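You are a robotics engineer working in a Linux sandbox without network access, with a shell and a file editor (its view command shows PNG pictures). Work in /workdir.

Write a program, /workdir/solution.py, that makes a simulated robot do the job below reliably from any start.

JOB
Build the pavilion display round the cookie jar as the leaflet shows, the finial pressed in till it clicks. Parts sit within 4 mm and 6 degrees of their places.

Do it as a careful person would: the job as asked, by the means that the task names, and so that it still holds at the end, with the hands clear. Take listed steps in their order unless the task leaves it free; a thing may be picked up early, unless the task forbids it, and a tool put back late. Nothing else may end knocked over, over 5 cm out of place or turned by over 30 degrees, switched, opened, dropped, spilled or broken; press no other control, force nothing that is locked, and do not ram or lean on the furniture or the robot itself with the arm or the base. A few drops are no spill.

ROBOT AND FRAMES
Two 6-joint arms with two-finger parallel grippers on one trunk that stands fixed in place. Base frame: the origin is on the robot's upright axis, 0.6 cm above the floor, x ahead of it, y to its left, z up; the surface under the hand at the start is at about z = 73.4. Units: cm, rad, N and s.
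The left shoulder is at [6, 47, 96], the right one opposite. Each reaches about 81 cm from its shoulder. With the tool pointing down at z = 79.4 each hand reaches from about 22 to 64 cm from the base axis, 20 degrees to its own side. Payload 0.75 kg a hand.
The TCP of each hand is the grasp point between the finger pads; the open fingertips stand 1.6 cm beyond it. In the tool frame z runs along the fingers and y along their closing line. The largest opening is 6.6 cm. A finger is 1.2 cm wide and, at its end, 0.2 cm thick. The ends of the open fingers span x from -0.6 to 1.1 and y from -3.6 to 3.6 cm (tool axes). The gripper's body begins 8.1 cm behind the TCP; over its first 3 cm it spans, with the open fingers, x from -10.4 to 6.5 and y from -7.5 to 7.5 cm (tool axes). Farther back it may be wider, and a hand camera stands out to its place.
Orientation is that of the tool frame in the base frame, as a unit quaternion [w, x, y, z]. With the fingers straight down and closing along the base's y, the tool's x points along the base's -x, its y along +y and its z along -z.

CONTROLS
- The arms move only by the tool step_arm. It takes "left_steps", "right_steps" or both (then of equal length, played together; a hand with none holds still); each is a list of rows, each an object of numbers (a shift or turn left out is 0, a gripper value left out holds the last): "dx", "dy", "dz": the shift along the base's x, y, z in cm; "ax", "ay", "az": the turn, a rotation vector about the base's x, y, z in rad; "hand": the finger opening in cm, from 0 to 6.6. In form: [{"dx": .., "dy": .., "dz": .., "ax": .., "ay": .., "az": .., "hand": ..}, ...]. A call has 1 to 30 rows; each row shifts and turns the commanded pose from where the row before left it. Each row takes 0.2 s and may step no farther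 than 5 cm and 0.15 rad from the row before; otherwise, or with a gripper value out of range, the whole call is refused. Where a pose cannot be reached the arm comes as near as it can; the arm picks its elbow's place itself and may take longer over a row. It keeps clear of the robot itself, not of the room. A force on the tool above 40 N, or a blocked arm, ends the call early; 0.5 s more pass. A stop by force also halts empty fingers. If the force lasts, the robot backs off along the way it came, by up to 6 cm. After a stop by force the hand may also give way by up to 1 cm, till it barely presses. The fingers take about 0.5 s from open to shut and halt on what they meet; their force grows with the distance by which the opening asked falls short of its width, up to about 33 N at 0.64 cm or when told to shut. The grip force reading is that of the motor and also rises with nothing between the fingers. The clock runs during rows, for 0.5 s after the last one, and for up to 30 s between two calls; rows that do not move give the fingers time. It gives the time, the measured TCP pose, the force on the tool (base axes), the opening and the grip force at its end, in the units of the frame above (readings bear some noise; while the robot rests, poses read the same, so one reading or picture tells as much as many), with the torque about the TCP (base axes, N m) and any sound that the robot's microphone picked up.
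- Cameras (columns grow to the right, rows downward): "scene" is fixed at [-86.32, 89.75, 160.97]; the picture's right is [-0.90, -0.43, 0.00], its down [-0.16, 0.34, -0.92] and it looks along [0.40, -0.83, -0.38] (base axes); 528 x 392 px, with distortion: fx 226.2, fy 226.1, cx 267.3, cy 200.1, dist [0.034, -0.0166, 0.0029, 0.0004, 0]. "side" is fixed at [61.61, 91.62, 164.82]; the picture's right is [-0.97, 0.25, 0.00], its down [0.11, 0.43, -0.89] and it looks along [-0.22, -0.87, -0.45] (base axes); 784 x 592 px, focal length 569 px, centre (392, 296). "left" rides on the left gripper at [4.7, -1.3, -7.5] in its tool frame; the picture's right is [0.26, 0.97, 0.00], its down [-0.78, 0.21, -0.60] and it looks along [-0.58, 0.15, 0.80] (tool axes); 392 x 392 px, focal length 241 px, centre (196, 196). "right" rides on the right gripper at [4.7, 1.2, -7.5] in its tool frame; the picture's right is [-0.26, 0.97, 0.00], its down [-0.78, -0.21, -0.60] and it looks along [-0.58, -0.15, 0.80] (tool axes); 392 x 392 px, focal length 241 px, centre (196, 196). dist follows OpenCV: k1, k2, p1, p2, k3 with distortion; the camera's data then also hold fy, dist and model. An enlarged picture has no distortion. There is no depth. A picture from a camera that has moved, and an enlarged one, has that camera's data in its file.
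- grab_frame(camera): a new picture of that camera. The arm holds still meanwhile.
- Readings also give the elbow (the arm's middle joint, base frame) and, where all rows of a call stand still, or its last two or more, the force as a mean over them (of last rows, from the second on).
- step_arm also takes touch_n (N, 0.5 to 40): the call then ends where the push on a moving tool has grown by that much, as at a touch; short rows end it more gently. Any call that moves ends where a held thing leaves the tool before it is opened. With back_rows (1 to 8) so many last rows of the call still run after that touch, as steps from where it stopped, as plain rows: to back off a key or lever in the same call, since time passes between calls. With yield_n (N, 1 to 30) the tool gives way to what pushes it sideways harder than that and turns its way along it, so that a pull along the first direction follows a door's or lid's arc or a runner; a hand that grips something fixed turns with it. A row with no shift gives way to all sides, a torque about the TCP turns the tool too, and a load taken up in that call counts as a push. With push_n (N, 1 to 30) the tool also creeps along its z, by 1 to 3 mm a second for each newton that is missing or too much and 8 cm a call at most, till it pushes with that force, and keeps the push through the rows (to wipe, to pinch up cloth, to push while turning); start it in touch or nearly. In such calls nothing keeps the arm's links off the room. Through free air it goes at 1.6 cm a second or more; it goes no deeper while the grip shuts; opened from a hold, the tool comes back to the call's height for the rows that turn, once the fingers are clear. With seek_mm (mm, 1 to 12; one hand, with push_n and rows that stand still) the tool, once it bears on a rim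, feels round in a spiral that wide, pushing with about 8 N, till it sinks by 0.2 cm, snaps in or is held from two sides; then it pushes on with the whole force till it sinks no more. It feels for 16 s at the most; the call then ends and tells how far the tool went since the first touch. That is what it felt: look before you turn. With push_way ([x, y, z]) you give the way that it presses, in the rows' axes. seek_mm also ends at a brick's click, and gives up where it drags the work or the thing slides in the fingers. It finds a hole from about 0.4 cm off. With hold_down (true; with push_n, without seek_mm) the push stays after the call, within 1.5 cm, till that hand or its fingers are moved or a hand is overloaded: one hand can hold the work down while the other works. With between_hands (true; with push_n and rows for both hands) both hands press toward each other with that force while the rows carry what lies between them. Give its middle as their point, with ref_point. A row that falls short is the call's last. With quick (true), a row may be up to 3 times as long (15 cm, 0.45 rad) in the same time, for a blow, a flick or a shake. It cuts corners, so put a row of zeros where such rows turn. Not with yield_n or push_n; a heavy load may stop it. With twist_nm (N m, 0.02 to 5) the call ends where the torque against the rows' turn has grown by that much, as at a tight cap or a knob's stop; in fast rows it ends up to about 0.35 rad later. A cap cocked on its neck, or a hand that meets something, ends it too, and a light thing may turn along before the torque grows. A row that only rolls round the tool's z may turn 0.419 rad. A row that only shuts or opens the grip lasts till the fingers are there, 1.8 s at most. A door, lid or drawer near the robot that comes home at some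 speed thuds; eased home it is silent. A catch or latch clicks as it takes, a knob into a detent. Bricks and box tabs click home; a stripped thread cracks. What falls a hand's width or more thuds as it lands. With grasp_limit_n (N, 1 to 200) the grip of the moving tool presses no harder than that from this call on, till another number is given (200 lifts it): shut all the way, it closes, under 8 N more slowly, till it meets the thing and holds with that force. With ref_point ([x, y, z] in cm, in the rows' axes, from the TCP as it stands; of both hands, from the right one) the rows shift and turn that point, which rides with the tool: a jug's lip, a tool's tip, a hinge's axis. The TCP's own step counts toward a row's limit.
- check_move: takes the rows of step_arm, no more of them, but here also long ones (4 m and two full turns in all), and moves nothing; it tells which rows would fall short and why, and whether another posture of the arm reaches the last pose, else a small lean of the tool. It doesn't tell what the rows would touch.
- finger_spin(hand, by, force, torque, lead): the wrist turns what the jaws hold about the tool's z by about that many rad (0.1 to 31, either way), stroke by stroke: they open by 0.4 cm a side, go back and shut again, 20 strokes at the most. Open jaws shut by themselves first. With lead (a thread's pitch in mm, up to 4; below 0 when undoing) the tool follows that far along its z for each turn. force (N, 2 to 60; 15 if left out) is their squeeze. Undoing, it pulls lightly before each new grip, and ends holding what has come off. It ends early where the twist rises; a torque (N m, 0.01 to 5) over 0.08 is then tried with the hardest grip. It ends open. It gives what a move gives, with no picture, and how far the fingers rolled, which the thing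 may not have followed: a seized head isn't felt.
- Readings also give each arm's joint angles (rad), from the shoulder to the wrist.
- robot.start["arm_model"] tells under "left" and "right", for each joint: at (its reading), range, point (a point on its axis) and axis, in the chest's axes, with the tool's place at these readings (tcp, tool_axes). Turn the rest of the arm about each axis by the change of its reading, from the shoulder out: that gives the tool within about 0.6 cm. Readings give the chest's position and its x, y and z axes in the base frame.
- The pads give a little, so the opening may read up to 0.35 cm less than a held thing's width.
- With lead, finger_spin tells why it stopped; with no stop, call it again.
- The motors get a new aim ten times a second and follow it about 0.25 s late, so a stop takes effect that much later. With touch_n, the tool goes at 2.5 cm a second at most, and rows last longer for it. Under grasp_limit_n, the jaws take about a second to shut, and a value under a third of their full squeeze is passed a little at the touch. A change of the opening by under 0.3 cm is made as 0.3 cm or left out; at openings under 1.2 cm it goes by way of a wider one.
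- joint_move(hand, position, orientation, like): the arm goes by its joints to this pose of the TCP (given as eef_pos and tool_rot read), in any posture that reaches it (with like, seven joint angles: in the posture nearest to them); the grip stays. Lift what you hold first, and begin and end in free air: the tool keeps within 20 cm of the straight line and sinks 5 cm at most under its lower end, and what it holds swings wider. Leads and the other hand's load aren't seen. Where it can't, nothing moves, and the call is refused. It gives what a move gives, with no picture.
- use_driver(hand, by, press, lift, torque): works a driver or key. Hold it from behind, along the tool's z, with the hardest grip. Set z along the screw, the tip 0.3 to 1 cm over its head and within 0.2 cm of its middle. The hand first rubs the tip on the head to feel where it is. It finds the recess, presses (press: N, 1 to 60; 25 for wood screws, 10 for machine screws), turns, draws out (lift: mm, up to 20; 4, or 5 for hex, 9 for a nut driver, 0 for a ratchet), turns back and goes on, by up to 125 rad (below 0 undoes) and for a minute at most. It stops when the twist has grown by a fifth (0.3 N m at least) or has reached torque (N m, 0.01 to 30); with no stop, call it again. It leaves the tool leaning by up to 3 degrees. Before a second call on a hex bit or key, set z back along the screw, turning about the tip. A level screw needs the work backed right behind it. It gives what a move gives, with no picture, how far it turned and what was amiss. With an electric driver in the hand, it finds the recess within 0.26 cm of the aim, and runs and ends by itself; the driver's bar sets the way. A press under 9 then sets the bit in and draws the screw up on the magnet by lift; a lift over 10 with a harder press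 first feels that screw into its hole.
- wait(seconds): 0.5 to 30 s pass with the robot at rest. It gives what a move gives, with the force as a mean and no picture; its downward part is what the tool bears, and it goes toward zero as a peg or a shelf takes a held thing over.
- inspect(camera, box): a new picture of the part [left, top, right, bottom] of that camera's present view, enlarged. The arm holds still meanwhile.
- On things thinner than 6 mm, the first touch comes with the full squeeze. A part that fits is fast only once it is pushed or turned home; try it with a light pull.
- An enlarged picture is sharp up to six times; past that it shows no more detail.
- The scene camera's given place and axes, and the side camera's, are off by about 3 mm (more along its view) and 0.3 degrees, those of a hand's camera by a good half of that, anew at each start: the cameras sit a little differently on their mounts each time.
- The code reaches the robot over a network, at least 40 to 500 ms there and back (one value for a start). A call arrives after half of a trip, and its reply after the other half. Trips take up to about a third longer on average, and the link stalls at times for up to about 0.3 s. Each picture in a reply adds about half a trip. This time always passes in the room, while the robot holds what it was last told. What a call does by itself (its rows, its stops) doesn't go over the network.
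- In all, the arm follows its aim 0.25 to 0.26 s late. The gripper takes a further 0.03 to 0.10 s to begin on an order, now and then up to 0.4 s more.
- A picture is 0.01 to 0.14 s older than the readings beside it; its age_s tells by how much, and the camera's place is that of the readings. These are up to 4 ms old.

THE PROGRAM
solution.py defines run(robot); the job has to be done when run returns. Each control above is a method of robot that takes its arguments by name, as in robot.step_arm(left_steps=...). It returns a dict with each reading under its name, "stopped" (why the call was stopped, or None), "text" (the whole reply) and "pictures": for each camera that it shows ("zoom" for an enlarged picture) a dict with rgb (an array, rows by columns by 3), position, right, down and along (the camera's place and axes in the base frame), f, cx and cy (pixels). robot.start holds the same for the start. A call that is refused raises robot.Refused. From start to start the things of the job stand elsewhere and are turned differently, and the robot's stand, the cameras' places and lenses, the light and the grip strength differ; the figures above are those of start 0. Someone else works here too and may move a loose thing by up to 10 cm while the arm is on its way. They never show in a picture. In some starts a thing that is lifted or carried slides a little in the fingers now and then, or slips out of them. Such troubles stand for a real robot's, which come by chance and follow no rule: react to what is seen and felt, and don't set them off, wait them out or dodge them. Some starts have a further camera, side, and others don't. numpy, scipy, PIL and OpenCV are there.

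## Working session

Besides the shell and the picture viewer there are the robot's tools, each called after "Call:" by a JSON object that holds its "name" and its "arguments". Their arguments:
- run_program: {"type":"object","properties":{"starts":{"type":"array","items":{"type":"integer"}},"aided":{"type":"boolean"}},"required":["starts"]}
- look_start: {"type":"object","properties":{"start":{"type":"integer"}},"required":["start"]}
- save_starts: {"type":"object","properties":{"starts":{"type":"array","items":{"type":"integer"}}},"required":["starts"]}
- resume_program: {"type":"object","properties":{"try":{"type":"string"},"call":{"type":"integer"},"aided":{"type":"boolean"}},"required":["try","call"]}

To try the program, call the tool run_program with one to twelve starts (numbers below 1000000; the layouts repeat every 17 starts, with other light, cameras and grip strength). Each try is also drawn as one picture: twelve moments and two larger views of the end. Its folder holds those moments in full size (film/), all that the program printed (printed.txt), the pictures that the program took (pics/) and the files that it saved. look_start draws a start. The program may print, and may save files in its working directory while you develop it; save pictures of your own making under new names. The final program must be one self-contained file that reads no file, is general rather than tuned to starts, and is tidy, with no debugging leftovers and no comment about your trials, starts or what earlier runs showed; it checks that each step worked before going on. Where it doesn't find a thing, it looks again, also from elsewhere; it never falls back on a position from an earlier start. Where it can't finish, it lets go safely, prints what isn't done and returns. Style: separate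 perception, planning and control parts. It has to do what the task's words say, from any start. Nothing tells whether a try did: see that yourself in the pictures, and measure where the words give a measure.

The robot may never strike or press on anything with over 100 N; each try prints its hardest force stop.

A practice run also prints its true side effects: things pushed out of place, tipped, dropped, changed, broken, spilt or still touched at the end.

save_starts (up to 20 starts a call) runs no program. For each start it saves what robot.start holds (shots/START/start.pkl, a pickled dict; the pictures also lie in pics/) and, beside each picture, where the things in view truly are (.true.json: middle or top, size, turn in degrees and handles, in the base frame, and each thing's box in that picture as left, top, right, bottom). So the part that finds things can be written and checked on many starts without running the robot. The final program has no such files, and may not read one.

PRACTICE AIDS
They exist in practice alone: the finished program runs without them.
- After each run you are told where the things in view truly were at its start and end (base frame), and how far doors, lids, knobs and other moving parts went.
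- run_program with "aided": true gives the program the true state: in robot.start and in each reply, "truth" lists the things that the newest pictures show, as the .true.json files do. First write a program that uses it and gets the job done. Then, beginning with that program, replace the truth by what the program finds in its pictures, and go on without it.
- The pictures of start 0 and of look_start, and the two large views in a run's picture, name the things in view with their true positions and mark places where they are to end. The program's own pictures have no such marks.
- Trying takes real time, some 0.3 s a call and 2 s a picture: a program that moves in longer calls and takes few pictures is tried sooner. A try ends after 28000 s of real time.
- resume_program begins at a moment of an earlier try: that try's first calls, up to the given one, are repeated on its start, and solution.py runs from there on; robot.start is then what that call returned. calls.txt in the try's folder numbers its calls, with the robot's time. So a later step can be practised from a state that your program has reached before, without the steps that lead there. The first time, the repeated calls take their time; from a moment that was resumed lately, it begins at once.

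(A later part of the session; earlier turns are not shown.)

```bash
cd /workdir; cat src/60_control.py src/65_handling.py src/70_job.py; cat dev/y2.py dev/build.py dev/s1.py
```

```text
# =============================================================================
# Control: moving one arm
# =============================================================================


class Setback(Exception):
    """A step did not work, and may be tried anew."""


class Arm:
    """Drives one arm, against the friction in its joints, to where the world believes it should be."""

    # How far a joint's command must lead its reading, at least, to move it up or down its range.
    # To raise the arm, the shoulder needs more lead for each centimetre of reach: its droop.
    LEAD_UP = np.radians([0.1, -0.4, 0.15, 0.12, 0.12, 0.12])
    LEAD_DOWN = np.radians([-0.1, 0.15, -0.5, -0.12, -0.12, -0.12])
    DROOPS = np.radians([0.03, 0.07])
    AT_REST = 0.0012
    ROW_SHIFT, ROW_TURN = 4.0, 0.13

    def __init__(self, robot, world, hand):
        self.robot, self.world, self.hand = robot, world, hand
        self.signs = np.array([-1, 1, 1, -1, 1, -1]) if hand.name == "left" else np.ones(6)
        self.clicked, self.adrift, self.droop = False, True, self.DROOPS.mean()
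        self._read(robot.start)
        self.command = hand.readings

    @property
    def _reach(self):
        return norm((withdrawn(self.hand.world, HAND_LENGTH / 2)[:3, 3] - self.hand.shoulder)[:2])

    @property
    def _lead_down(self):
        return self.LEAD_DOWN - (0, self.droop * self._reach, 0, 0, 0, 0)

    def _read(self, reply):
        name = self.hand.name
        self.world.move(self.hand, np.delete(reply[name + "_joint angles"], 2) * self.signs)
        self.hand.opening = reply[name + "_width"]
        self.force = np.array(reply[name + "_contact_force"])
        self.clicked |= "click" in reply["text"]

    def anchor(self):
        """Sets the command anew, so that it is known exactly. Only for use in free air."""
        q = self.hand.readings + (self.LEAD_UP + self._lead_down) / 2
        T = forward(self.hand.shoulder, q)
        self._read(self.robot.joint_move(hand=self.hand.name, position=T[:3, 3].tolist(),
                                         orientation=np.roll(Rotation.from_matrix(T[:3, :3]).as_quat(), 1).tolist(),
                                         like=np.insert(q * self.signs, 2, 0).tolist()))
        self.command, self.adrift = q, False

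    def _send(self, commands, opening=None, **options):
        """Plays one row for each of the joint commands."""
        poses = [forward(self.hand.shoulder, q) for q in [self.command, *commands]]
        rows = [dict(zip(("dx", "dy", "dz", "ax", "ay", "az"), twist_to(A, B).tolist()))
                for A, B in zip(poses, poses[1:])]
        if opening is not None:
            rows[0]["hand"] = float(np.clip(opening, 0, WIDEST))
        reply = self.robot.step_arm(**{self.hand.name + "_steps": rows}, **options)
        self._read(reply)
        if reply["stopped"] or "out of reach" in reply["text"]:
            self.command, self.adrift = self.hand.readings, True
            raise Setback(f"the {self.hand.name} arm stopped short")
        self.command = commands[-1]

    def grip(self, opening):
        self._send([self.command] * 2, opening)

    def relax(self):
        """Stops pressing on whatever the tool bears on."""
        readings = self.hand.readings
        self._ramp(readings + np.clip(self.command - readings, self._lead_down, self.LEAD_UP))

    def _ramp(self, command):
        self._send(np.linspace(self.command, command, 3 + int(np.abs(command - self.command).max() / 0.03))[1:])

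    def follow(self, path, pace=1.0, **options):
        """Moves along a dense path of joints, easing in and out."""
        path = np.array(path) - self.hand.offsets
        path += np.linspace(1, 0, len(path))[:, None] * (self.command - path[0])
        poses = [forward(self.hand.shoulder, q) for q in path]
        steps = np.array([twist_to(A, B) for A, B in zip(poses, poses[1:])])
        rows = np.r_[0, np.cumsum(np.max([norm(steps[:, :3]) / self.ROW_SHIFT, norm(steps[:, 3:]) / self.ROW_TURN,
                                          np.abs(np.diff(path, axis=0)).max(1) / self.ROW_TURN], axis=0))] / pace
        for share in np.array_split(np.linspace(0, rows[-1], 1000), int(rows[-1] / 25) + 1):
            speed = np.convolve(np.ones(int(np.ptp(share)) + 1), np.ones(3))
            marks = share[0] + np.ptp(share) * np.cumsum(np.r_[speed, 0]) / speed.sum()
            self._send(np.transpose([np.interp(marks, rows, joint) for joint in path.T]), **options)

    def step_to(self, target):
        """One short move toward a pose of the tool."""
        hand = self.hand
        error = hand.posture(target) - hand.joints
        if not np.abs(error).max() < 0.6:
            raise Setback(f"the {hand.name} arm cannot reach")
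        lead, lift = self.command - hand.readings, hand.readings[1]
        lead = np.where(error > self.AT_REST, np.maximum(lead, self.LEAD_UP), lead)
        lead = np.where(error < -self.AT_REST, np.minimum(lead, self._lead_down), lead)
        self._ramp(hand.readings + error + lead)
        if hand.readings[1] < lift - 3 * self.AT_REST:
            droop = np.clip((hand.readings[1] - self.command[1]) / self._reach, *self.DROOPS)
            self.droop += 0.25 * (droop - self.droop)

    def settle(self, target, points, play):
        """Steps till points that ride on the tool are, sideways, within the play of their places at target."""
        for _ in range(8):
            off = apply(self.hand.tool.world, points) - apply(target, points)
            if norm(off[:, :2]).max() < play and np.abs(off[:, 2]).max() < 0.3:
                return True
            self.step_to(target)
        return False

    def glide(self, target, step=0.4, push=7.0):
        """Moves straight to a pose in short steps. False if something pushed back harder than push."""
        start = self.hand.tool.world
        length, way = norm((target - start)[:3, 3]), unit((target - start)[:3, 3])
        friction = 5 + 8 * norm(way[:2])
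        for _ in range(int(length / step + push / 3) + 8):
            left = (target - self.hand.tool.world)[:3, 3] @ way
            if left < 0.08:
                break
            self.step_to(twisted(target, twist_to(target, start) * beyond(left, step) / length))
            gone = left - (target - self.hand.tool.world)[:3, 3] @ way
            if -self.force @ way > friction + push and gone < 0.6 * min(left, step):
                self.relax()
                return False
        return True


# =============================================================================
# Control: looking about, and picking up, setting down and drawing along the parts
# =============================================================================


class Handler:
    """Carries out planned moves and strokes with both arms, and checks each by sight and touch."""

    JUST_GRIPPED = spread((0.2, 0.06, 0.2), 0.04)
    JUST_LET_GO = spread(0.2, 0.03)

    def __init__(self, robot, world):
        self.world, self.vision = world, Vision(robot, world)
        self.arms = {hand: Arm(robot, world, hand) for hand in world.hands}

    def travel(self, hand, goal):
        """Takes a hand to a posture; the other arm makes way if it has to."""
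        if np.isinf(strain(hand, goal)):
            raise Setback(f"the {hand.name} arm cannot reach")
        other, path = self.world.other(hand), route(self.world, hand, goal)
        if path is None and goal is not PARKED:
            self.travel(other, PARKED)
            path = route(self.world, hand, goal)
        if path is None:
            raise Setback(f"the {hand.name} arm has no clear way")
        self.arms[hand].follow(path, 0.6 if self.world.held_by(hand) else 1.0)

    def survey(self):
        """Raises both arms and looks over the whole table."""
        for hand, arm in self.arms.items():
            arm.anchor()
            arm.follow(straight(hand, hand.joints, max(self.world.level + 36 - hand.world[2, 3], 1) * UP))
        for hand, arm in self.arms.items():
            arm.follow(np.linspace(hand.joints, PARKED, 30))
        for hand, arm in self.arms.items():
            mounted = False
            for posture in survey_postures(hand):
                arm.follow(np.linspace(hand.joints, posture, 30))
                picture = self.vision.shoot(hand)
                mounted = mounted or self.vision.find_fingers(picture)
                self.vision.review(picture)
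            arm.follow(np.linspace(hand.joints, PARKED, 30))

    def search(self, wanted, bounds):
        """Looks from one place after another till the wanted things are found."""
        for hand, posture in lookouts(self.world, wanted, bounds):
            self.travel(hand, posture)
            self.vision.review(self.vision.shoot(hand))
            if all(part.known for part in wanted):
                return

    def confirm(self, hand, part):
        """Makes sure that a part ahead of a hand is still where the hand is going."""
        before = part.world
        seen = self.vision.review(self.vision.shoot(hand))
        change = twist_to(before, part.world)
        if part not in seen and part.parent is self.world.table:
            self.world.lose(part)
        if part not in seen or norm(change[:3]) > 2 or norm(change[3:]) > 0.3:
            raise Setback(f"the {part.kind.name} is not where it was")

    def pick_up(self, move):
        hand, part, arm, kind = move.hand, move.part, self.arms[move.hand], move.part.kind

        def tool(back):
            return withdrawn(part.world @ move.grasp, back)

        arm.grip(move.opening)
        self.travel(hand, hand.posture(tool(standoff(kind))))
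        for back in (standoff(kind) - 2, 0):
            self.confirm(hand, part)
            ahead = (tool(0) - hand.tool.world)[:3, 3] @ tool(0)[:3, 2]
            arm.settle(tool(ahead), [FINGERTIP], 0.3)
            if not arm.glide(tool(back), 0.7):
                raise Setback(f"the fingers met something on the way to the {kind.name}")
        arm.settle(tool(0), [FINGERTIP], 0.15)
        arm.grip(0)
        if abs(hand.opening - move.width) > 0.45:
            arm.grip(move.opening)
            raise Setback(f"the fingers missed the {kind.name}")
        planned = inverse(move.grasp)
        slip = twist_to(pose(), inverse(hand.tool.world) @ tool(0)) * (1, 0, 1, 0, 1, 0)
        self.world.put(part, hand.tool, hand.tool.world @ twisted(pose(), slip) @ planned, self.JUST_GRIPPED)
        arm.glide(shifted(hand.tool.world, (kind.lead * (kind is POST) + 1.5) * UP), 0.6, 15)

    def measure(self, move, watcher):
        """Looks at a held part and at where it is to go, with its own hand's camera and the watcher's."""
        world, part = self.world, move.part
        if abs(move.hand.opening - move.width) > 0.8:
            raise Setback(f"the {part.kind.name} has slipped")
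        seen = self.vision.watch(part, move.base, self.pictures(move, watcher))
        if part not in seen:
            raise Setback(f"the {part.kind.name} does not show in the fingers")
        if move.base is not world.table and not seen - {part}:
            world.lose(move.base)
            raise Setback(f"the {move.base.kind.name} is not where it was")

    def pictures(self, move, watcher):
        pictures = [self.vision.shoot(move.hand)]
        if watcher:
            pictures.insert(0, self.vision.zoom(watcher, scene_of(self.world, move), 1))
        return pictures

    def post_watcher(self, move):
        """Brings the free hand's camera to where it sees a move's end from the side; None if it cannot."""
        watcher = self.world.other(move.hand)
        posture = None if move.base is self.world.table else watching_posture(self.world, move)
        path = None if posture is None else route(self.world, watcher, posture)
        if path is None:
            return None
        self.arms[watcher].grip(WIDEST)
        self.arms[watcher].follow(path)
        self.vision.review(self.vision.shoot(watcher))
        return watcher

    def set_down(self, move):
        hand, part, arm, kind = move.hand, move.part, self.arms[move.hand], move.part.kind
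        lead = kind.lead if move.base is not self.world.table else 0

        def tool(height):
            return shifted(destination(self.world, move), height * UP) @ inverse(part.local)

        self.vision.watch(part, None, [self.vision.shoot(hand)])
        self.travel(hand, hand.posture(tool(lead + HOVER)))
        watcher = self.post_watcher(move)
        for _ in range(5):
            self.measure(move, watcher)
            if self.insert(move, watcher, tool) if lead else self.lower(move, tool):
                return self.let_go(move, watcher)
            arm.glide(shifted(hand.tool.world, beyond(lead + 1.2, misfit(self.world, move)[:, 2].min()) * UP), 0.5, 15)
        raise Setback(f"the {kind.name} would not go in")

    def insert(self, move, watcher, tool):
        """Lines a held part up just over its seat, starts it in, and takes it home if it has entered."""
        arm, part, kind = self.arms[move.hand], move.part, move.part.kind
        arm.settle(tool(max(misfit(self.world, move)[:, 2].mean(), kind.lead + 1)), apply(part.local, kind.mates), 0.4)
        arm.glide(tool(kind.lead + 0.6), 0.7)
        self.measure(move, watcher)
        arm.settle(tool(kind.lead + 0.35), apply(part.local, kind.mates), kind.play)
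        arm.glide(tool(kind.lead - 0.4), 0.3)
        self.measure(move, watcher)
        off = misfit(self.world, move)
        if norm(off[:, :2]).max() > 0.4 or off[:, 2].max() > kind.lead - 0.15:
            return False
        return self.press(move, tool) if kind is FINIAL else self.lower(move, tool)

    def lower(self, move, tool):
        """Lowers a held part till it bears; tells whether that is at its place."""
        self.arms[move.hand].glide(tool(-0.25), 0.35, 5)
        return misfit(self.world, move)[:, 2].mean() < 0.4

    def press(self, move, tool):
        arm = self.arms[move.hand]
        arm.clicked = False
        arm.glide(tool(-0.6), 0.2, 27)
        return arm.clicked

    def let_go(self, move, watcher):
        """Opens the fingers, draws them back, and checks where the part has come to rest."""
        world, hand, part, arm = self.world, move.hand, move.part, self.arms[move.hand]
        arm.relax()
        arm.grip(move.opening)
        if move.base is world.table:
            world.put_on_table(part, part.kind.resting(part.world, world.level), 0.3, 0.1)
        else:
            world.put(part, move.base, part.world, self.JUST_LET_GO)
        arm.glide(withdrawn(hand.tool.world, standoff(part.kind)), 0.8, 15)
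        pictures = self.pictures(move, watcher)
        if not [picture for picture in pictures if self.vision.track(part, picture)]:
            world.lose(part)
            raise Setback(f"the {part.kind.name} does not show where it was put")
        if move.base is not world.table:
            if not fits(part, move.place):
                raise Setback(f"the {part.kind.name} is not home")
            world.put(part, move.base, destination(world, move), World.IN_SEAT)
            part.seat = move.place
            for picture in pictures:
                self.vision.track(part, picture)

    def draw(self, stroke):
        """Bears on a part with the shut fingertips and draws it along the table."""
        hand, part, arm = stroke.hand, stroke.part, self.arms[stroke.hand]
        arm.grip(0)
        self.travel(hand, hand.posture(shifted(part.world @ stroke.tool, 4 * UP)))
        self.confirm(hand, part)
        tool = part.world @ stroke.tool
        arm.settle(shifted(tool, 3 * UP), [FINGERTIP], 0.2)
        arm.glide(shifted(tool, -0.3 * UP), 0.35, 4)
        arm.adrift = True
        arm.follow(straight(hand, hand.joints, stroke.shift), 0.1, push_n=4, push_way=[0, 0, -1])
        self.back_off(hand)
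        self.world.lose(part)
        part.local = shifted(part.local, stroke.shift)

    def back_off(self, hand):
        """Lifts a hand clear of what it may bear on, and makes its command exact again."""
        arm = self.arms[hand]
        if arm.adrift:
            arm.follow(straight(hand, hand.joints, 7 * UP), 0.3)
            arm.anchor()


# =============================================================================
# The job
# =============================================================================


class Builder:
    """Works through the leaflet, one seat at a time."""

    TRIES_PER_SEAT = 10

    def __init__(self, robot):
        self.world = new_world(robot.start)
        self.handler = Handler(robot, self.world)
        self.bounds = None

    def build(self):
        self.handler.survey()
        self.bounds = extent(self.world)
        self.persist(self.site_plinth)
        for kind, seats in STEPS:
            for seat in far_first(self.world, seats):
                if not self.persist(lambda: self.advance(kind, seat)):
                    return

    def persist(self, action):
        for _ in range(self.TRIES_PER_SEAT):
            try:
                self.find_lost()
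                if action():
                    return True
            except Setback as setback:
                self.recover(setback)
        return False

    def find_lost(self):
        lost = [part for part in self.world.parts if part.parent is None]
        if lost:
            self.handler.search(lost, self.bounds)

    def site_plinth(self):
        better = better_site(self.world)
        if better is None:
            return True
        shift, in_the_way = better
        if in_the_way:
            move = clearing_move(self.world, in_the_way[0], shift, self.bounds)
            return move is None or self.carry(move)
        stroke = plinth_stroke(self.world, shift)
        return stroke is None or self.handler.draw(stroke)

    def advance(self, kind, seat):
        """Makes one move toward filling a seat; tells whether it is filled."""
        world = self.world
        parts = [part for part in world.of_kind(kind) if part.known and not seated(world, part)]
        move = next_move(world, parts, seat, self.bounds)
        if move:
            self.carry(move)
            return move.base is world.plinth
        for part in parts:
            stroke = beam_stroke(world, part) if kind in (LONG_BEAM, SHORT_BEAM) else None
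            if stroke:
                return self.handler.draw(stroke)
        raise Setback(f"no {kind.name} can be brought to its seat")

    def carry(self, move):
        back = move._replace(base=move.part.parent, place=move.part.local)
        self.handler.pick_up(move)
        for leg in (move, move, back, back):
            try:
                return self.handler.set_down(leg)
            except Setback as setback:
                self.recover(setback)
                if not self.world.held_by(move.hand):
                    raise

    def recover(self, setback):
        for hand in self.world.hands:
            self.handler.back_off(hand)


def run(robot):
    Builder(robot).build()
import pickle
def run(robot):
    log=[];world=new_world(robot.start);H=Handler(robot,world)
    for hand, arm in H.arms.items():
        arm.anchor()
        arm.follow(straight(hand, hand.joints, max(world.level + 36 - hand.world[2, 3], 1) * UP))
    for hand, arm in H.arms.items(): arm.follow(np.linspace(hand.joints, PARKED, 30))
    for hand in world.hands[::-1]:
        arm=H.arms[hand]
        for spot,e in BEATS[hand.name]:
            arm.follow(np.linspace(hand.joints,lookout(world,hand,spot,e),30))
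            r=robot.grab_frame(camera=hand.name);d=r['pictures'][hand.name];big=np.zeros((1176,1176,3),np.uint8)
            for u,v in grid((0,130,260),(0,130,260)).astype(int).tolist():
                z=robot.inspect(camera=hand.name,box=[u,v,u+132,v+132])['pictures']['zoom'];s=3*d['f']/z['f']
                M=np.array([[s,0,3*d['cx']-.5-s*(z['cx']-.5)],[0,s,3*d['cy']-.5-s*(z['cy']-.5)]])
                cv2.warpAffine(z['rgb'],M,(1176,1176),big,cv2.INTER_CUBIC,cv2.BORDER_TRANSPARENT)
            log.append(dict(d,h=hand.name,q=[h.readings for h in world.hands],truth=r.get('truth'),big=cv2.imencode('.jpg',big[...,::-1],[1,98,7,0x111111])[1]))
        arm.follow(np.linspace(hand.joints,PARKED,30))
    pickle.dump(dict(start=robot.start,log=log),open('log.pkl','wb'))
import glob,sys
s=''.join(open(f).read() for f in sorted(glob.glob('/workdir/src/*.py'))).rstrip()+'\n'
for f in sys.argv[1:]: s+='\n\n'+open(f'/workdir/dev/{f}.py').read()
open('/workdir/solution.py','w').write(s)
compile(s,'s','exec');print(len(s.splitlines()),'lines')
D.stop=lambda m:m.part.kind is POST and len(D.B.world.riders(D.B.world.plinth))>=2; D.maxset=3
```

```bash
cd /workdir; cat dev/log.py dev/lib.py dev/ed.py dev/t7.py dev/psim.py dev/mont.py dev/layouts.py
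```

```text
import pickle,time,traceback,os,zlib,base64
np.set_printoptions(precision=2,suppress=True,linewidth=200)
class D:
    n=0;t=0;out=None;truth=[];fits=[];pics={};snaps={};stop=None;B=None;verbose=False;setbacks=0;maxset=8;t0=time.time();state=None;recs=[]
def L(*a): print(f'[{D.n}]',*a,file=D.out,flush=True)
class Halt(BaseException): pass
def nm(p): return 'table' if not isinstance(p,Part) else p.kind.name.replace('post holder','holder').replace('cookie ','').split()[0][:6]+(str(D.B.world.of_kind(p.kind).index(p)) if len(D.B.world.of_kind(p.kind))>1 else '')
def snap():
    w=D.B.world;fr=list(w.rows);H=D.B.handler
    return dict(cov=w.cov.copy(),frames=[{k:(('F',fr.index(v)) if isinstance(v,Frame) else v) for k,v in f.__dict__.items() if k!='kind'} for f in fr],
      arms=[{k:v for k,v in a.__dict__.items() if k not in('robot','world','hand')} for a in H.arms.values()],gains=[H.vision.gains.get(h) for h in w.hands],bounds=D.B.bounds)
def restore(B,s):
    w=B.world;fr=list(w.rows);w.cov=s['cov'].copy();B.bounds=s['bounds']
    for f,d in zip(fr,s['frames']): f.__dict__.update({k:(fr[v[1]] if isinstance(v,tuple) and len(v)==2 and isinstance(v[0],str) else v) for k,v in d.items()})
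    for a,d in zip(B.handler.arms.values(),s['arms']): a.__dict__.update(d)
    for h,g in zip(w.hands,s['gains']):
        if g is not None: B.handler.vision.gains[h]=g;B.handler.vision.samples[h]=[0]*9
class Tap:
    def __init__(s,r): s.r=r;s.start=r.start;s.Refused=r.Refused
    def __getattr__(s,k):
        def f(**kw):
            D.n+=1
            try: r=getattr(s.r,k)(**kw)
            except s.Refused as e: L('REFUSED',k,e);raise
            D.t=r.get('time_s',D.t)
            if k in('grab_frame','inspect'): D.truth=r.get('truth') or [];D.data=list(r['pictures'].values())[0]
            ex=[l for l in r['text'].splitlines() if any(x in l.lower() for x in('sound','reach','stop','click','thud','heard'))]
            if ex or r['stopped']: L('!!',k,r['stopped'],ex)
            return r
        return f
def flush_pics():
    for n,(pic,fits) in D.pics.items():
        s=2 if pic.size[0]<500 else 1
        im=cv2.resize(pic.rgb.clip(0,255).astype(np.uint8)[...,::-1],None,fx=s,fy=s,interpolation=cv2.INTER_CUBIC)
        for f in fits:
            if f.sought>=f.FEWEST:
                for p,k in zip(f.scan.pixels,f.hits): cv2.circle(im,tuple(np.rint(((p+.5)*s-.5)*8).astype(int).tolist()),12,(0,255,0) if k>.5 else (255,0,255),-1,cv2.LINE_AA,3)
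        cv2.imwrite(f'f{n:04d}.jpg',cv2.resize(im,(640,640),interpolation=cv2.INTER_AREA),[1,80])
    D.pics={}
def wrap(c,name,before=None,after=None):
    o=getattr(c,name)
    def f(s,*a,**k):
        b=before(s,*a,**k) if before else None
        r=o(s,*a,**k)
        if after: after(s,r,b,*a,**k)
        return r
    setattr(c,name,f)
def _pic(s,r,b,data,hand,gain):
    if np.ndim(gain):
        if len(D.pics)>8: keep=dict(list(D.pics.items())[-3:]);flush_pics();D.pics=keep
        s.n=D.n;s.truth=D.truth;D.pics[D.n]=(s,[]);D.snaps[D.n]=dict(snap(),hand=hand.name,cam={k:data[k] for k in('f','cx','cy')},truth=D.truth)
wrap(Picture,'__init__',after=_pic)
wrap(Fit,'__init__',after=lambda s,*a:D.fits.append(s))
def tru(p,pic):
    c=[t for t in pic.truth if t['name'].replace('pavilion ','')==p.kind.name]
    if not c: return ''
    t=min(c,key=lambda t:norm(t['centre']-p.middle));e=p.middle-t['centre']
    return f"({e[0]:.1f},{e[1]:.1f},{e[2]:.1f})"
def _tr(s,r,b,p,pic):
    F=[f for f in D.fits if f.sought>=Fit.FEWEST]
    if F:
        f=max(F,key=lambda f:f.support);D.pics.get(pic.n,(0,[]))[1].append(f);d=twist_to(b,inverse(pic.hand.camera.world)@p.world)
        D.recs.append(f"{'' if D.last==pic.n else f'#{pic.n}{pic.hand.name[0]} '}{nm(p)}{'=' if r else '?' if r is None else '!'}{f.support*100:.0f}{'w'*(len(F)>1)}"+(f"/{norm(d[:3]):.2f}{tru(p,pic)}" if r and (norm(d[:3])>.15 or p.parent in[h.tool for h in s.world.hands]) else ''));D.last=pic.n
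D.last=0
wrap(Vision,'track',lambda s,p,pic:(D.fits.clear(),inverse(pic.hand.camera.world)@p.world)[1],_tr)
def _sp(s,r,b,p,pic):
    F=[f for f in D.fits if f.sought>=Fit.FEWEST]
    if F:
        f=max(F,key=lambda f:f.found-.7*f.sought);D.pics.get(f.scan.picture.n,(0,[]))[1].append(f)
        D.recs.append(f"#{pic.n}{'SPOT' if r else 'nospot'}:{nm(p)}{f.support*100:.0f}/{f.sought}"+(tru(p,pic) if r else ''))
wrap(Vision,'spot',lambda *a:D.fits.clear(),_sp)
def _fl(*a,**k):
    if D.recs: L('  see',' '.join(D.recs));D.recs=[];D.last=0
for _n in('review','watch'): wrap(Vision,_n,after=_fl)
def lean(T): return angle_between(T[:3,2],-UP)
def _mv(tag):
    def f(s,m,*a):
        D.snaps[D.n]={**D.snaps.get(D.n,{}),'resume':snap()}
        L(tag,nm(m.part),m.hand.name,f'cost {m.cost:.1f} lean {lean(m.part.world@m.grasp):.2f}>{lean(m.base.world@m.place@m.grasp):.2f} open {m.opening:.1f} at',m.part.middle,'to',nm(m.base),m.place[:3,3],f't={D.t:.0f} real={time.time()-D.t0:.0f} cpu={time.process_time():.0f}')
        if tag=='PICK' and D.stop and D.stop(m): raise Halt
    return f
wrap(Handler,'pick_up',_mv('PICK'),lambda s,r,b,m:L('  held',m.hand.opening));wrap(Handler,'set_down',_mv('SET'))
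wrap(Handler,'measure',after=lambda s,r,b,m,w:L('  misfit',*misfit(s.world,m),'inhand',twist_to(pose(),m.part.local@m.grasp)))
def _lg(s,r,b,m,w):
    _fl();L('  DONE',twist_to(m.place,m.part.local))
wrap(Handler,'let_go',lambda s,m,w:L('  letgo',*misfit(s.world,m)),_lg)
wrap(Handler,'draw',lambda s,k:L('DRAW',nm(k.part),k.hand.name,k.part.middle,k.shift,f'lean {lean(k.part.world@k.tool):.2f}'))
wrap(Handler,'search',lambda s,w,*a:L('SEARCH',[nm(p) for p in w]))
wrap(Handler,'survey',after=lambda s,*a:L('SURVEYED',f'{s.world.level:.2f}',[np.degrees(h.offsets).round(1) for h in s.world.hands],'lost',[nm(p) for p in s.world.parts if not p.known]))
wrap(Arm,'glide',lambda s,*a:D.n,lambda s,r,b,T,*a:L('    glide',r,D.n-b,(s.hand.tool.world-T)[:3,3],s.force))
wrap(Arm,'settle',lambda s,*a:D.n,lambda s,r,b,T,P,*a:D.n>b and L('    settle',r,D.n-b,(apply(s.hand.tool.world,P)-apply(T,P))[0]))
def _st(s,r,b,T):
    e=twist_to(T,s.hand.tool.world);print(f'[{D.n}]',s.hand.name[0],T[:3,3],e[:3],np.degrees(e[3:]),np.degrees(s.command-s.hand.readings),s.force,f'{np.degrees(s.droop):.3f}',file=D.steps)
wrap(Arm,'step_to',after=_st)
def _sb(s,*a):
    Exception.__init__(s,*a);_fl();L('SETBACK',*a);D.setbacks+=1
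    if D.setbacks>D.maxset: raise Halt
Setback.__init__=_sb
wrap(Builder,'__init__',after=lambda s,*a:(setattr(D,'B',s),D.state and restore(s,D.state)))
_run=run
def run(robot):
    D.out=open('out.txt','w');D.steps=open('steps.txt','w');D.t0=time.time();tap=Tap(robot)
    if D.state: tap.start={**D.start,**{k:v for k,v in robot.start.items() if k!='pictures'}};Handler.survey=lambda s:None
    try: _run(tap)
    except Halt: L('HALT')
    except Exception: L(traceback.format_exc());print('crash')
    _fl();flush_pics();L(f'END t={D.t:.0f} real={time.time()-D.t0:.0f} cpu={time.process_time():.0f}');D.out.close();D.steps.close()
    for s in D.snaps.values():
        if 'cov' in s: s['cov']=s['cov'].astype(np.float32)
    st={k:v for k,v in tap.start.items() if k!='pictures'};st['pictures']={h:{**tap.start['pictures'][h],'rgb':tap.start['pictures'][h]['rgb']*0} for h in('left','right')}
    open('snaps.pkz','wb').write(zlib.compress(pickle.dumps(dict(start=st,snaps=D.snaps)),1))
import pickle,glob,sys,time,json,os
os.environ.setdefault('OMP_NUM_THREADS','1');os.environ.setdefault('OPENBLAS_NUM_THREADS','1')
for _f in sorted(glob.glob('/workdir/src/*.py')): exec(compile(open(_f).read(),_f,'exec'))
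np.set_printoptions(precision=3,suppress=True,linewidth=200)
def camT(e):
    R=np.c_[e['right'],e['down'],e['along']];u,_,v=np.linalg.svd(R);return pose(e['position'],u@v)
def gain_of(es): return balance(np.concatenate([e['rgb'][::4,::4].reshape(-1,3) for e in es]))
def kind_of(t): return [k for k in KIT if t['name'].replace('pavilion ','')==k.name][0]
def true_pose(t):
    n=t['name'];c=np.array(t['centre']);R=rot_z(np.radians(t['yaw']));z=t['foot_top_z'][0]
    z=(z+c[2]-t['size'][2]/2+t['foot_top_z'][1]-t['size'][2])/3 if n!='finial' else z
    T=pose([c[0],c[1],z],R)
    if 'plinth' in n: T=T@pose([0,1.2,0])
    if n=='post': T=T@pose([0,0,1.6])
    if 'beam' in n: T=T@pose([0,0,.8])
    if n=='finial': T=pose(c,R@rot_y(-np.radians(t['tilt'])))@pose([0,0,-1.2])
    return T
def draw(pic,fits,s=2):
    im=cv2.resize(pic.rgb.clip(0,255).astype(np.uint8)[...,::-1],None,fx=s,fy=s,interpolation=cv2.INTER_CUBIC)
    for f in fits:
        if f.sought>=f.FEWEST:
            for p,k in zip(f.scan.pixels,f.hits):
                cv2.circle(im,tuple(np.rint(((p+.5)*s-.5)*8).astype(int).tolist()),8,(0,255,0) if k>.5 else (255,0,255),-1,cv2.LINE_AA,3)
    return im
def tile(ims,c,out):
    h=max(i.shape[0] for i in ims);w=max(i.shape[1] for i in ims)
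    ims=[cv2.copyMakeBorder(i,0,h-i.shape[0],0,w-i.shape[1],0) for i in ims]
    while len(ims)%c: ims.append(ims[0]*0)
    cv2.imwrite(out,np.vstack([np.hstack(ims[i:i+c]) for i in range(0,len(ims),c)]))
def q2R(q): return Rotation.from_quat([q[1],q[2],q[3],q[0]]).as_matrix()
def toolT(r,h): return pose(r[h+'_eef_pos'],q2R(r[h+'_tool_rot']))
MOUNT={'left':pose([4.636,-1.243,-7.461],rot([-0.5436,-0.4188,1.2645])),'right':pose([4.70,1.29,-7.563],rot([-0.448,-0.5823,1.7603]))}
def things(s):
    seen={}
    for f in glob.glob(f'/workdir/shots/{s}/pics/*.true.json'):
        for t in json.load(open(f))['things']: seen[(t['name'],tuple(t['centre']))]=t
    return sorted(seen.values(),key=lambda t:t['name'])
import glob
def sub(a,b,n=1):
    hits=[f for f in glob.glob('/workdir/src/*.py') if a in open(f).read()]
    assert len(hits)==1,(len(hits),a[:70])
    s=open(hits[0]).read();assert s.count(a)==n,(s.count(a),a[:70]);open(hits[0],'w').write(s.replace(a,b))
def between(a,z,b):
    "replace from the start of a up to (not including) z"
    hits=[f for f in glob.glob('/workdir/src/*.py') if a in open(f).read()]
    assert len(hits)==1,(len(hits),a[:70])
    s=open(hits[0]).read();assert s.count(a)==1,a;i=s.index(a);j=s.index(z,i+1) if z else len(s);open(hits[0],'w').write(s[:i]+b+s[j:])
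from lib import *
def errs(world,truth):
    o=[]
    for p in world.parts:
        if p.kind is POST: continue
        if not p.known: o.append(p.kind.name+' LOST');continue
        c=[true_pose(t) for t in truth if kind_of(t) is p.kind]
        if not c: o.append(p.kind.name+' ?');continue
        T=min(c,key=lambda T:norm(T[:3,3]-p.world[:3,3]));T=p.kind.nearest_copy(T,p.world);e=twist_to(T,p.world)
        o.append(f"{p.kind.name[:4]} {norm(e[:2]):.1f}/{np.degrees(norm(e[3:])):.0f}")
    return '; '.join(o)+f' dz {e[2]:.2f}'
if __name__=='__main__':
  ims=[];F=[];V='-v' in sys.argv
  _l=World.learn
  def learn(s,f,c,fit): F.append(fit);_l(s,f,c,fit)
  World.learn=learn
  _t=Vision.track
  def tr(s,p,pic):
      r=_t(s,p,pic)
      if r is False: L.append(f'!{p.kind.name[:6]}')
      elif r and V: L.append(f'{p.kind.name[:6]}={F[-1].support*100:.0f}')
      return r
  Vision.track=tr
  _s=Vision.spot
  def sp(s,p,pic):
      r=_s(s,p,pic)
      if r: L.append(f'{p.kind.name[:6].upper()}{F[-1].support*100:.0f}')
      return r
  Vision.spot=sp
  Z=[];_b=Vision._best_fit;_i=Fit.__init__;A=[]
  def ini(s,*a): _i(s,*a);A.append(s)
  Fit.__init__=ini
  def bf(s,p,G,pic,o,su):
      A.clear();r=_b(s,p,G,pic,o,su)
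      if pic.f>250 and any(k in p.kind.name for k in sys.argv[2:]) and (r or '-a' in sys.argv):
          for x in A: im=draw(pic,[x],.8);cv2.putText(im,f'{f} {i} {x.found:.0f}/{x.sought} {x is r}',(3,14),0,.5,(255,0,0));Z.append(im)
      return r
  Vision._best_fit=bf
  for f in sys.argv[1].split(','):
    D=pickle.load(open(f'../runs/012_start{f}/log.pkl','rb'));world=new_world(D['start']);L=[];t=time.time()
    class R:
        start=D['start']
        def grab_frame(s,camera): return {'pictures':{camera:e}}
        def inspect(s,camera,box):
            big=cv2.imdecode(e['big'],1)[...,::-1];k=392/(box[2]-box[0]);L.append('z')
            return {'pictures':{'zoom':dict(rgb=cv2.resize(big[3*box[1]:3*box[3],3*box[0]:3*box[2]],(392,392),interpolation=cv2.INTER_CUBIC if k>3 else cv2.INTER_AREA),f=e['f']*k,cx=(e['cx']-box[0])*k,cy=(e['cy']-box[1])*k)}}
    v=Vision(R(),world);done=set()
    for i,e in enumerate(D['log']):
        F.clear();L.append(f'|{i}')
        for h,q in zip(world.hands,e['q']): world.move(h,q)
        h=world.hands[e['h']=='right'];pic=v.shoot(h)
        if h not in done and v.find_fingers(pic): done.add(h)
        v.review(pic);ims.append(draw(pic,[x for x in F if x.scan.picture.f==pic.f],1.25))
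    print(f,f'{time.time()-t:.0f}s',*L)
    print('   ',errs(world,D['start']['truth']+sum([e['truth'] for e in D['log']],[])),*[np.degrees(h.offsets).round(1) for h in world.hands])
  tile(ims[:12],4,'../pics/m.png')
  if Z: tile(Z[:24],6,'../pics/m2.png')
from lib import *
def mkworld(s,seed=None):
    d=pickle.load(open(f'../shots/{s}/start.pkl','rb'));w=new_world(d);th=things(s)
    w.table.local=pose(true_pose([t for t in th if 'plinth' in t['name']][0])[2,3]*UP)
    for h in w.hands: w.move(h,PARKED)
    for t in th:
        k=kind_of(t)
        if k is POST: continue
        p=[p for p in w.of_kind(k) if not p.known][0];w.put_on_table(p,k.resting(true_pose(t),w.level),0,0)
    lf=w.of_kind(LEAFLET)[0]
    if not lf.known:
        P=np.vstack([p.skin for p in w.parts if p.known]);x=P[np.abs(P[:,1]+45)<23,0].max()
        w.put_on_table(lf,pose([x+11.5,-45,w.level],rot_z(-np.pi/2)),0,0)
    return w
if __name__=='__main__':
  for s in map(int,sys.argv[1:]):
    w=mkworld(s);t0=time.time();o=[]
    P=np.vstack([p.skin for p in w.parts if p.known]);bounds=np.array([P.min(0),P.max(0)])[:,:2]
    def trav(h,T):
        q=backward(h.shoulder,T);r=route(w,h,q)
        if r is None:
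            o.append('(park)')
            if route(w,w.other(h),PARKED) is None: o.append('NOPARK')
            w.move(w.other(h),PARKED)
            if route(w,h,q) is None: o.append('NOROUTE')
        w.move(h,q)
    def do(m):
        T=m.part.world@m.grasp;G=m.base.world@m.place;k=m.part.kind
        o.append(f"{k.name[:2]}:{m.hand.name[0]}{m.cost:.1f}({angle_between(T[:3,2],-UP):.1f}>{angle_between((G@m.grasp)[:3,2],-UP):.1f}){'' if m.base is w.plinth else '*'}")
        m.hand.opening=min(m.width+2.2,6.6);trav(m.hand,withdrawn(T,standoff(k)));w.move(m.hand,backward(m.hand.shoulder,T));w.put(m.part,m.hand.tool,m.part.world,w.IN_SEAT)
        w.move(m.hand,backward(m.hand.shoulder,shifted(T,(k.lead+1)*UP)));trav(m.hand,shifted(G@m.grasp,(k.lead+3)*UP))
        if m.base is not w.table:
            oh=w.other(m.hand);oh.opening=6.6;busy=sum([arm_bodies(m.hand.shoulder,backward(m.hand.shoulder,x),4) for x in(G@m.grasp,shifted(G@m.grasp,(k.lead+3)*UP),withdrawn(G@m.grasp,standoff(k)))],[])
            q=viewpoint(w,oh,apply(G,some(k.skin,40)),28,.35,[m.part],busy)
            if q is None: o.append('NOVIEW')
            else:
                if route(w,oh,q) is None: o.append('NOVROUTE')
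                w.move(oh,q)
        w.put(m.part,m.base,G,w.IN_SEAT);w.move(m.hand,backward(m.hand.shoulder,withdrawn(G@m.grasp,standoff(k))))
    o.append(f'site{site_costs(w,w.plinth.world[None])[0]:.1f}')
    b=better_site(w)
    if b:
        for p in b[1]:
            m=clearing_move(w,p,b[0],bounds)
            do(m) if m else o.append('NOCLEAR')
        o.append(f'DRAG{b[0][:2]} {bool(plinth_stroke(w,b[0]))}');w.plinth.local=shifted(w.plinth.local,b[0])
    for k,seats in STEPS:
        for seat in sorted(seats,key=lambda x:-min(norm((w.plinth.world@x)[:3,3]-h.shoulder) for h in w.hands)):
            for i in range(6):
                parts=[p for p in w.of_kind(k) if p.known and p.parent is not w.plinth]
                if not parts: o.append('none');break
                m=next_move(w,parts,seat,bounds)
                if m is None:
                    st=beam_stroke(w,parts[0]) if 'beam' in k.name else None
                    if st is None: o.append(k.name+' STUCK');break
                    p=parts[0];tip=apply(p.world@st.tool,FINGERTIP);o.append(f'stroke{st.hand.name[0]}{norm(st.shift):.0f}@{st.tool[0,3]:.0f}')
                    c=apply(inverse(p.world),tip)*[1,0,0]
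                    for j in range(20):
                        r=p.world[:3,:3]@c;d=st.shift/20;rho=p.kind.high[0]**2/4;om=np.cross(r,d)/(rho+r@r);p.local=twisted(p.local,np.r_[d-np.cross(om,r),om])
                    continue
                do(m)
                if m.base is w.plinth: break
    print(s,f'{time.time()-t0:.0f}s',' '.join(o),flush=True)
import sys,cv2,numpy as np,argparse,os
p=argparse.ArgumentParser();p.add_argument('out');p.add_argument('files',nargs='+');p.add_argument('-c',type=int,default=3);p.add_argument('-s',type=float,default=1);p.add_argument('-r',action='store_true')
a=p.parse_args()
ims=[]
for f in a.files:
    im=cv2.imread(f)
    if a.r: im=im[::-1,::-1].copy()
    im=cv2.resize(im,None,fx=a.s,fy=a.s,interpolation=cv2.INTER_CUBIC if a.s>1 else cv2.INTER_AREA)
    cv2.putText(im,os.path.basename(f)[:-4],(3,14),0,0.45,(0,255,255),1)
    ims.append(im)
h=max(i.shape[0] for i in ims);w=max(i.shape[1] for i in ims)
ims=[cv2.copyMakeBorder(i,0,h-i.shape[0],0,w-i.shape[1],0) for i in ims]
while len(ims)%a.c: ims.append(ims[0]*0)
cv2.imwrite(a.out,np.vstack([np.hstack(ims[i:i+a.c]) for i in range(0,len(ims),a.c)]))
import json,glob,pickle,numpy as np,cv2
def things(s):
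    seen={}
    for f in glob.glob(f'shots/{s}/pics/*.true.json'):
        for t in json.load(open(f))['things']:
            seen[(t['name'],tuple(t['centre']))]=t
    return sorted(seen.values(),key=lambda t:t['name'])
if __name__=='__main__':
  ims=[]
  for s in range(17):
    d=pickle.load(open(f'shots/{s}/start.pkl','rb'))
    print('==',s,'L',d['left_eef_pos'],'R',d['right_eef_pos'],'chest',d['chest position'],d['arm_model']['left']['point'][1],{k:(v['position'].tolist(),v['f']) for k,v in d['pictures'].items() if k in('side','scene')})
    im=np.full((400,520,3),255,np.uint8)
    P=lambda x,y:(int(260-y*3),int(380-x*3.0))
    out=[]
    for t in things(s):
        if t['name']!='post': out.append(f"{t['name'].replace('pavilion ','')} {t['centre'][0]},{t['centre'][1]} y{t['yaw']:.0f}")
        if t['name']=='pavilion plinth': out.append(f"z{t['foot_top_z'][0]}")
        a=np.radians(t['yaw']);sx,sy=t['size'][:2]
        c=[(t['centre'][0]+np.cos(a)*u*sx/2-np.sin(a)*v*sy/2,t['centre'][1]+np.sin(a)*u*sx/2+np.cos(a)*v*sy/2) for u,v in((1,1),(1,-1),(-1,-1),(-1,1))]
        cv2.polylines(im,[np.array([P(*p) for p in c])],True,(0,0,200),1)
        cv2.putText(im,t['name'].split()[-1][:3] if t['name']!='post' else '',P(*t['centre'][:2]),0,0.35,(0,0,0))
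    for sy in(47,-47):
        cv2.circle(im,P(6,sy),4,(200,0,0),-1);cv2.circle(im,P(6,sy),int(60*3),(200,0,0),1)
    cv2.putText(im,str(s),(5,20),0,0.7,(0,0,0))
    print('  ','; '.join(out))
    ims.append(im[90:])
  ims+= [ims[0]*0]*3
  cv2.imwrite('pics/layouts.png',np.vstack([np.hstack(ims[i*4:i*4+4]) for i in range(5)]))
  sz={}
  for s in range(17):
    for t in things(s): sz.setdefault(t['name'],set()).add((tuple(t['size']),t['tilt']))
  print(sz)
```

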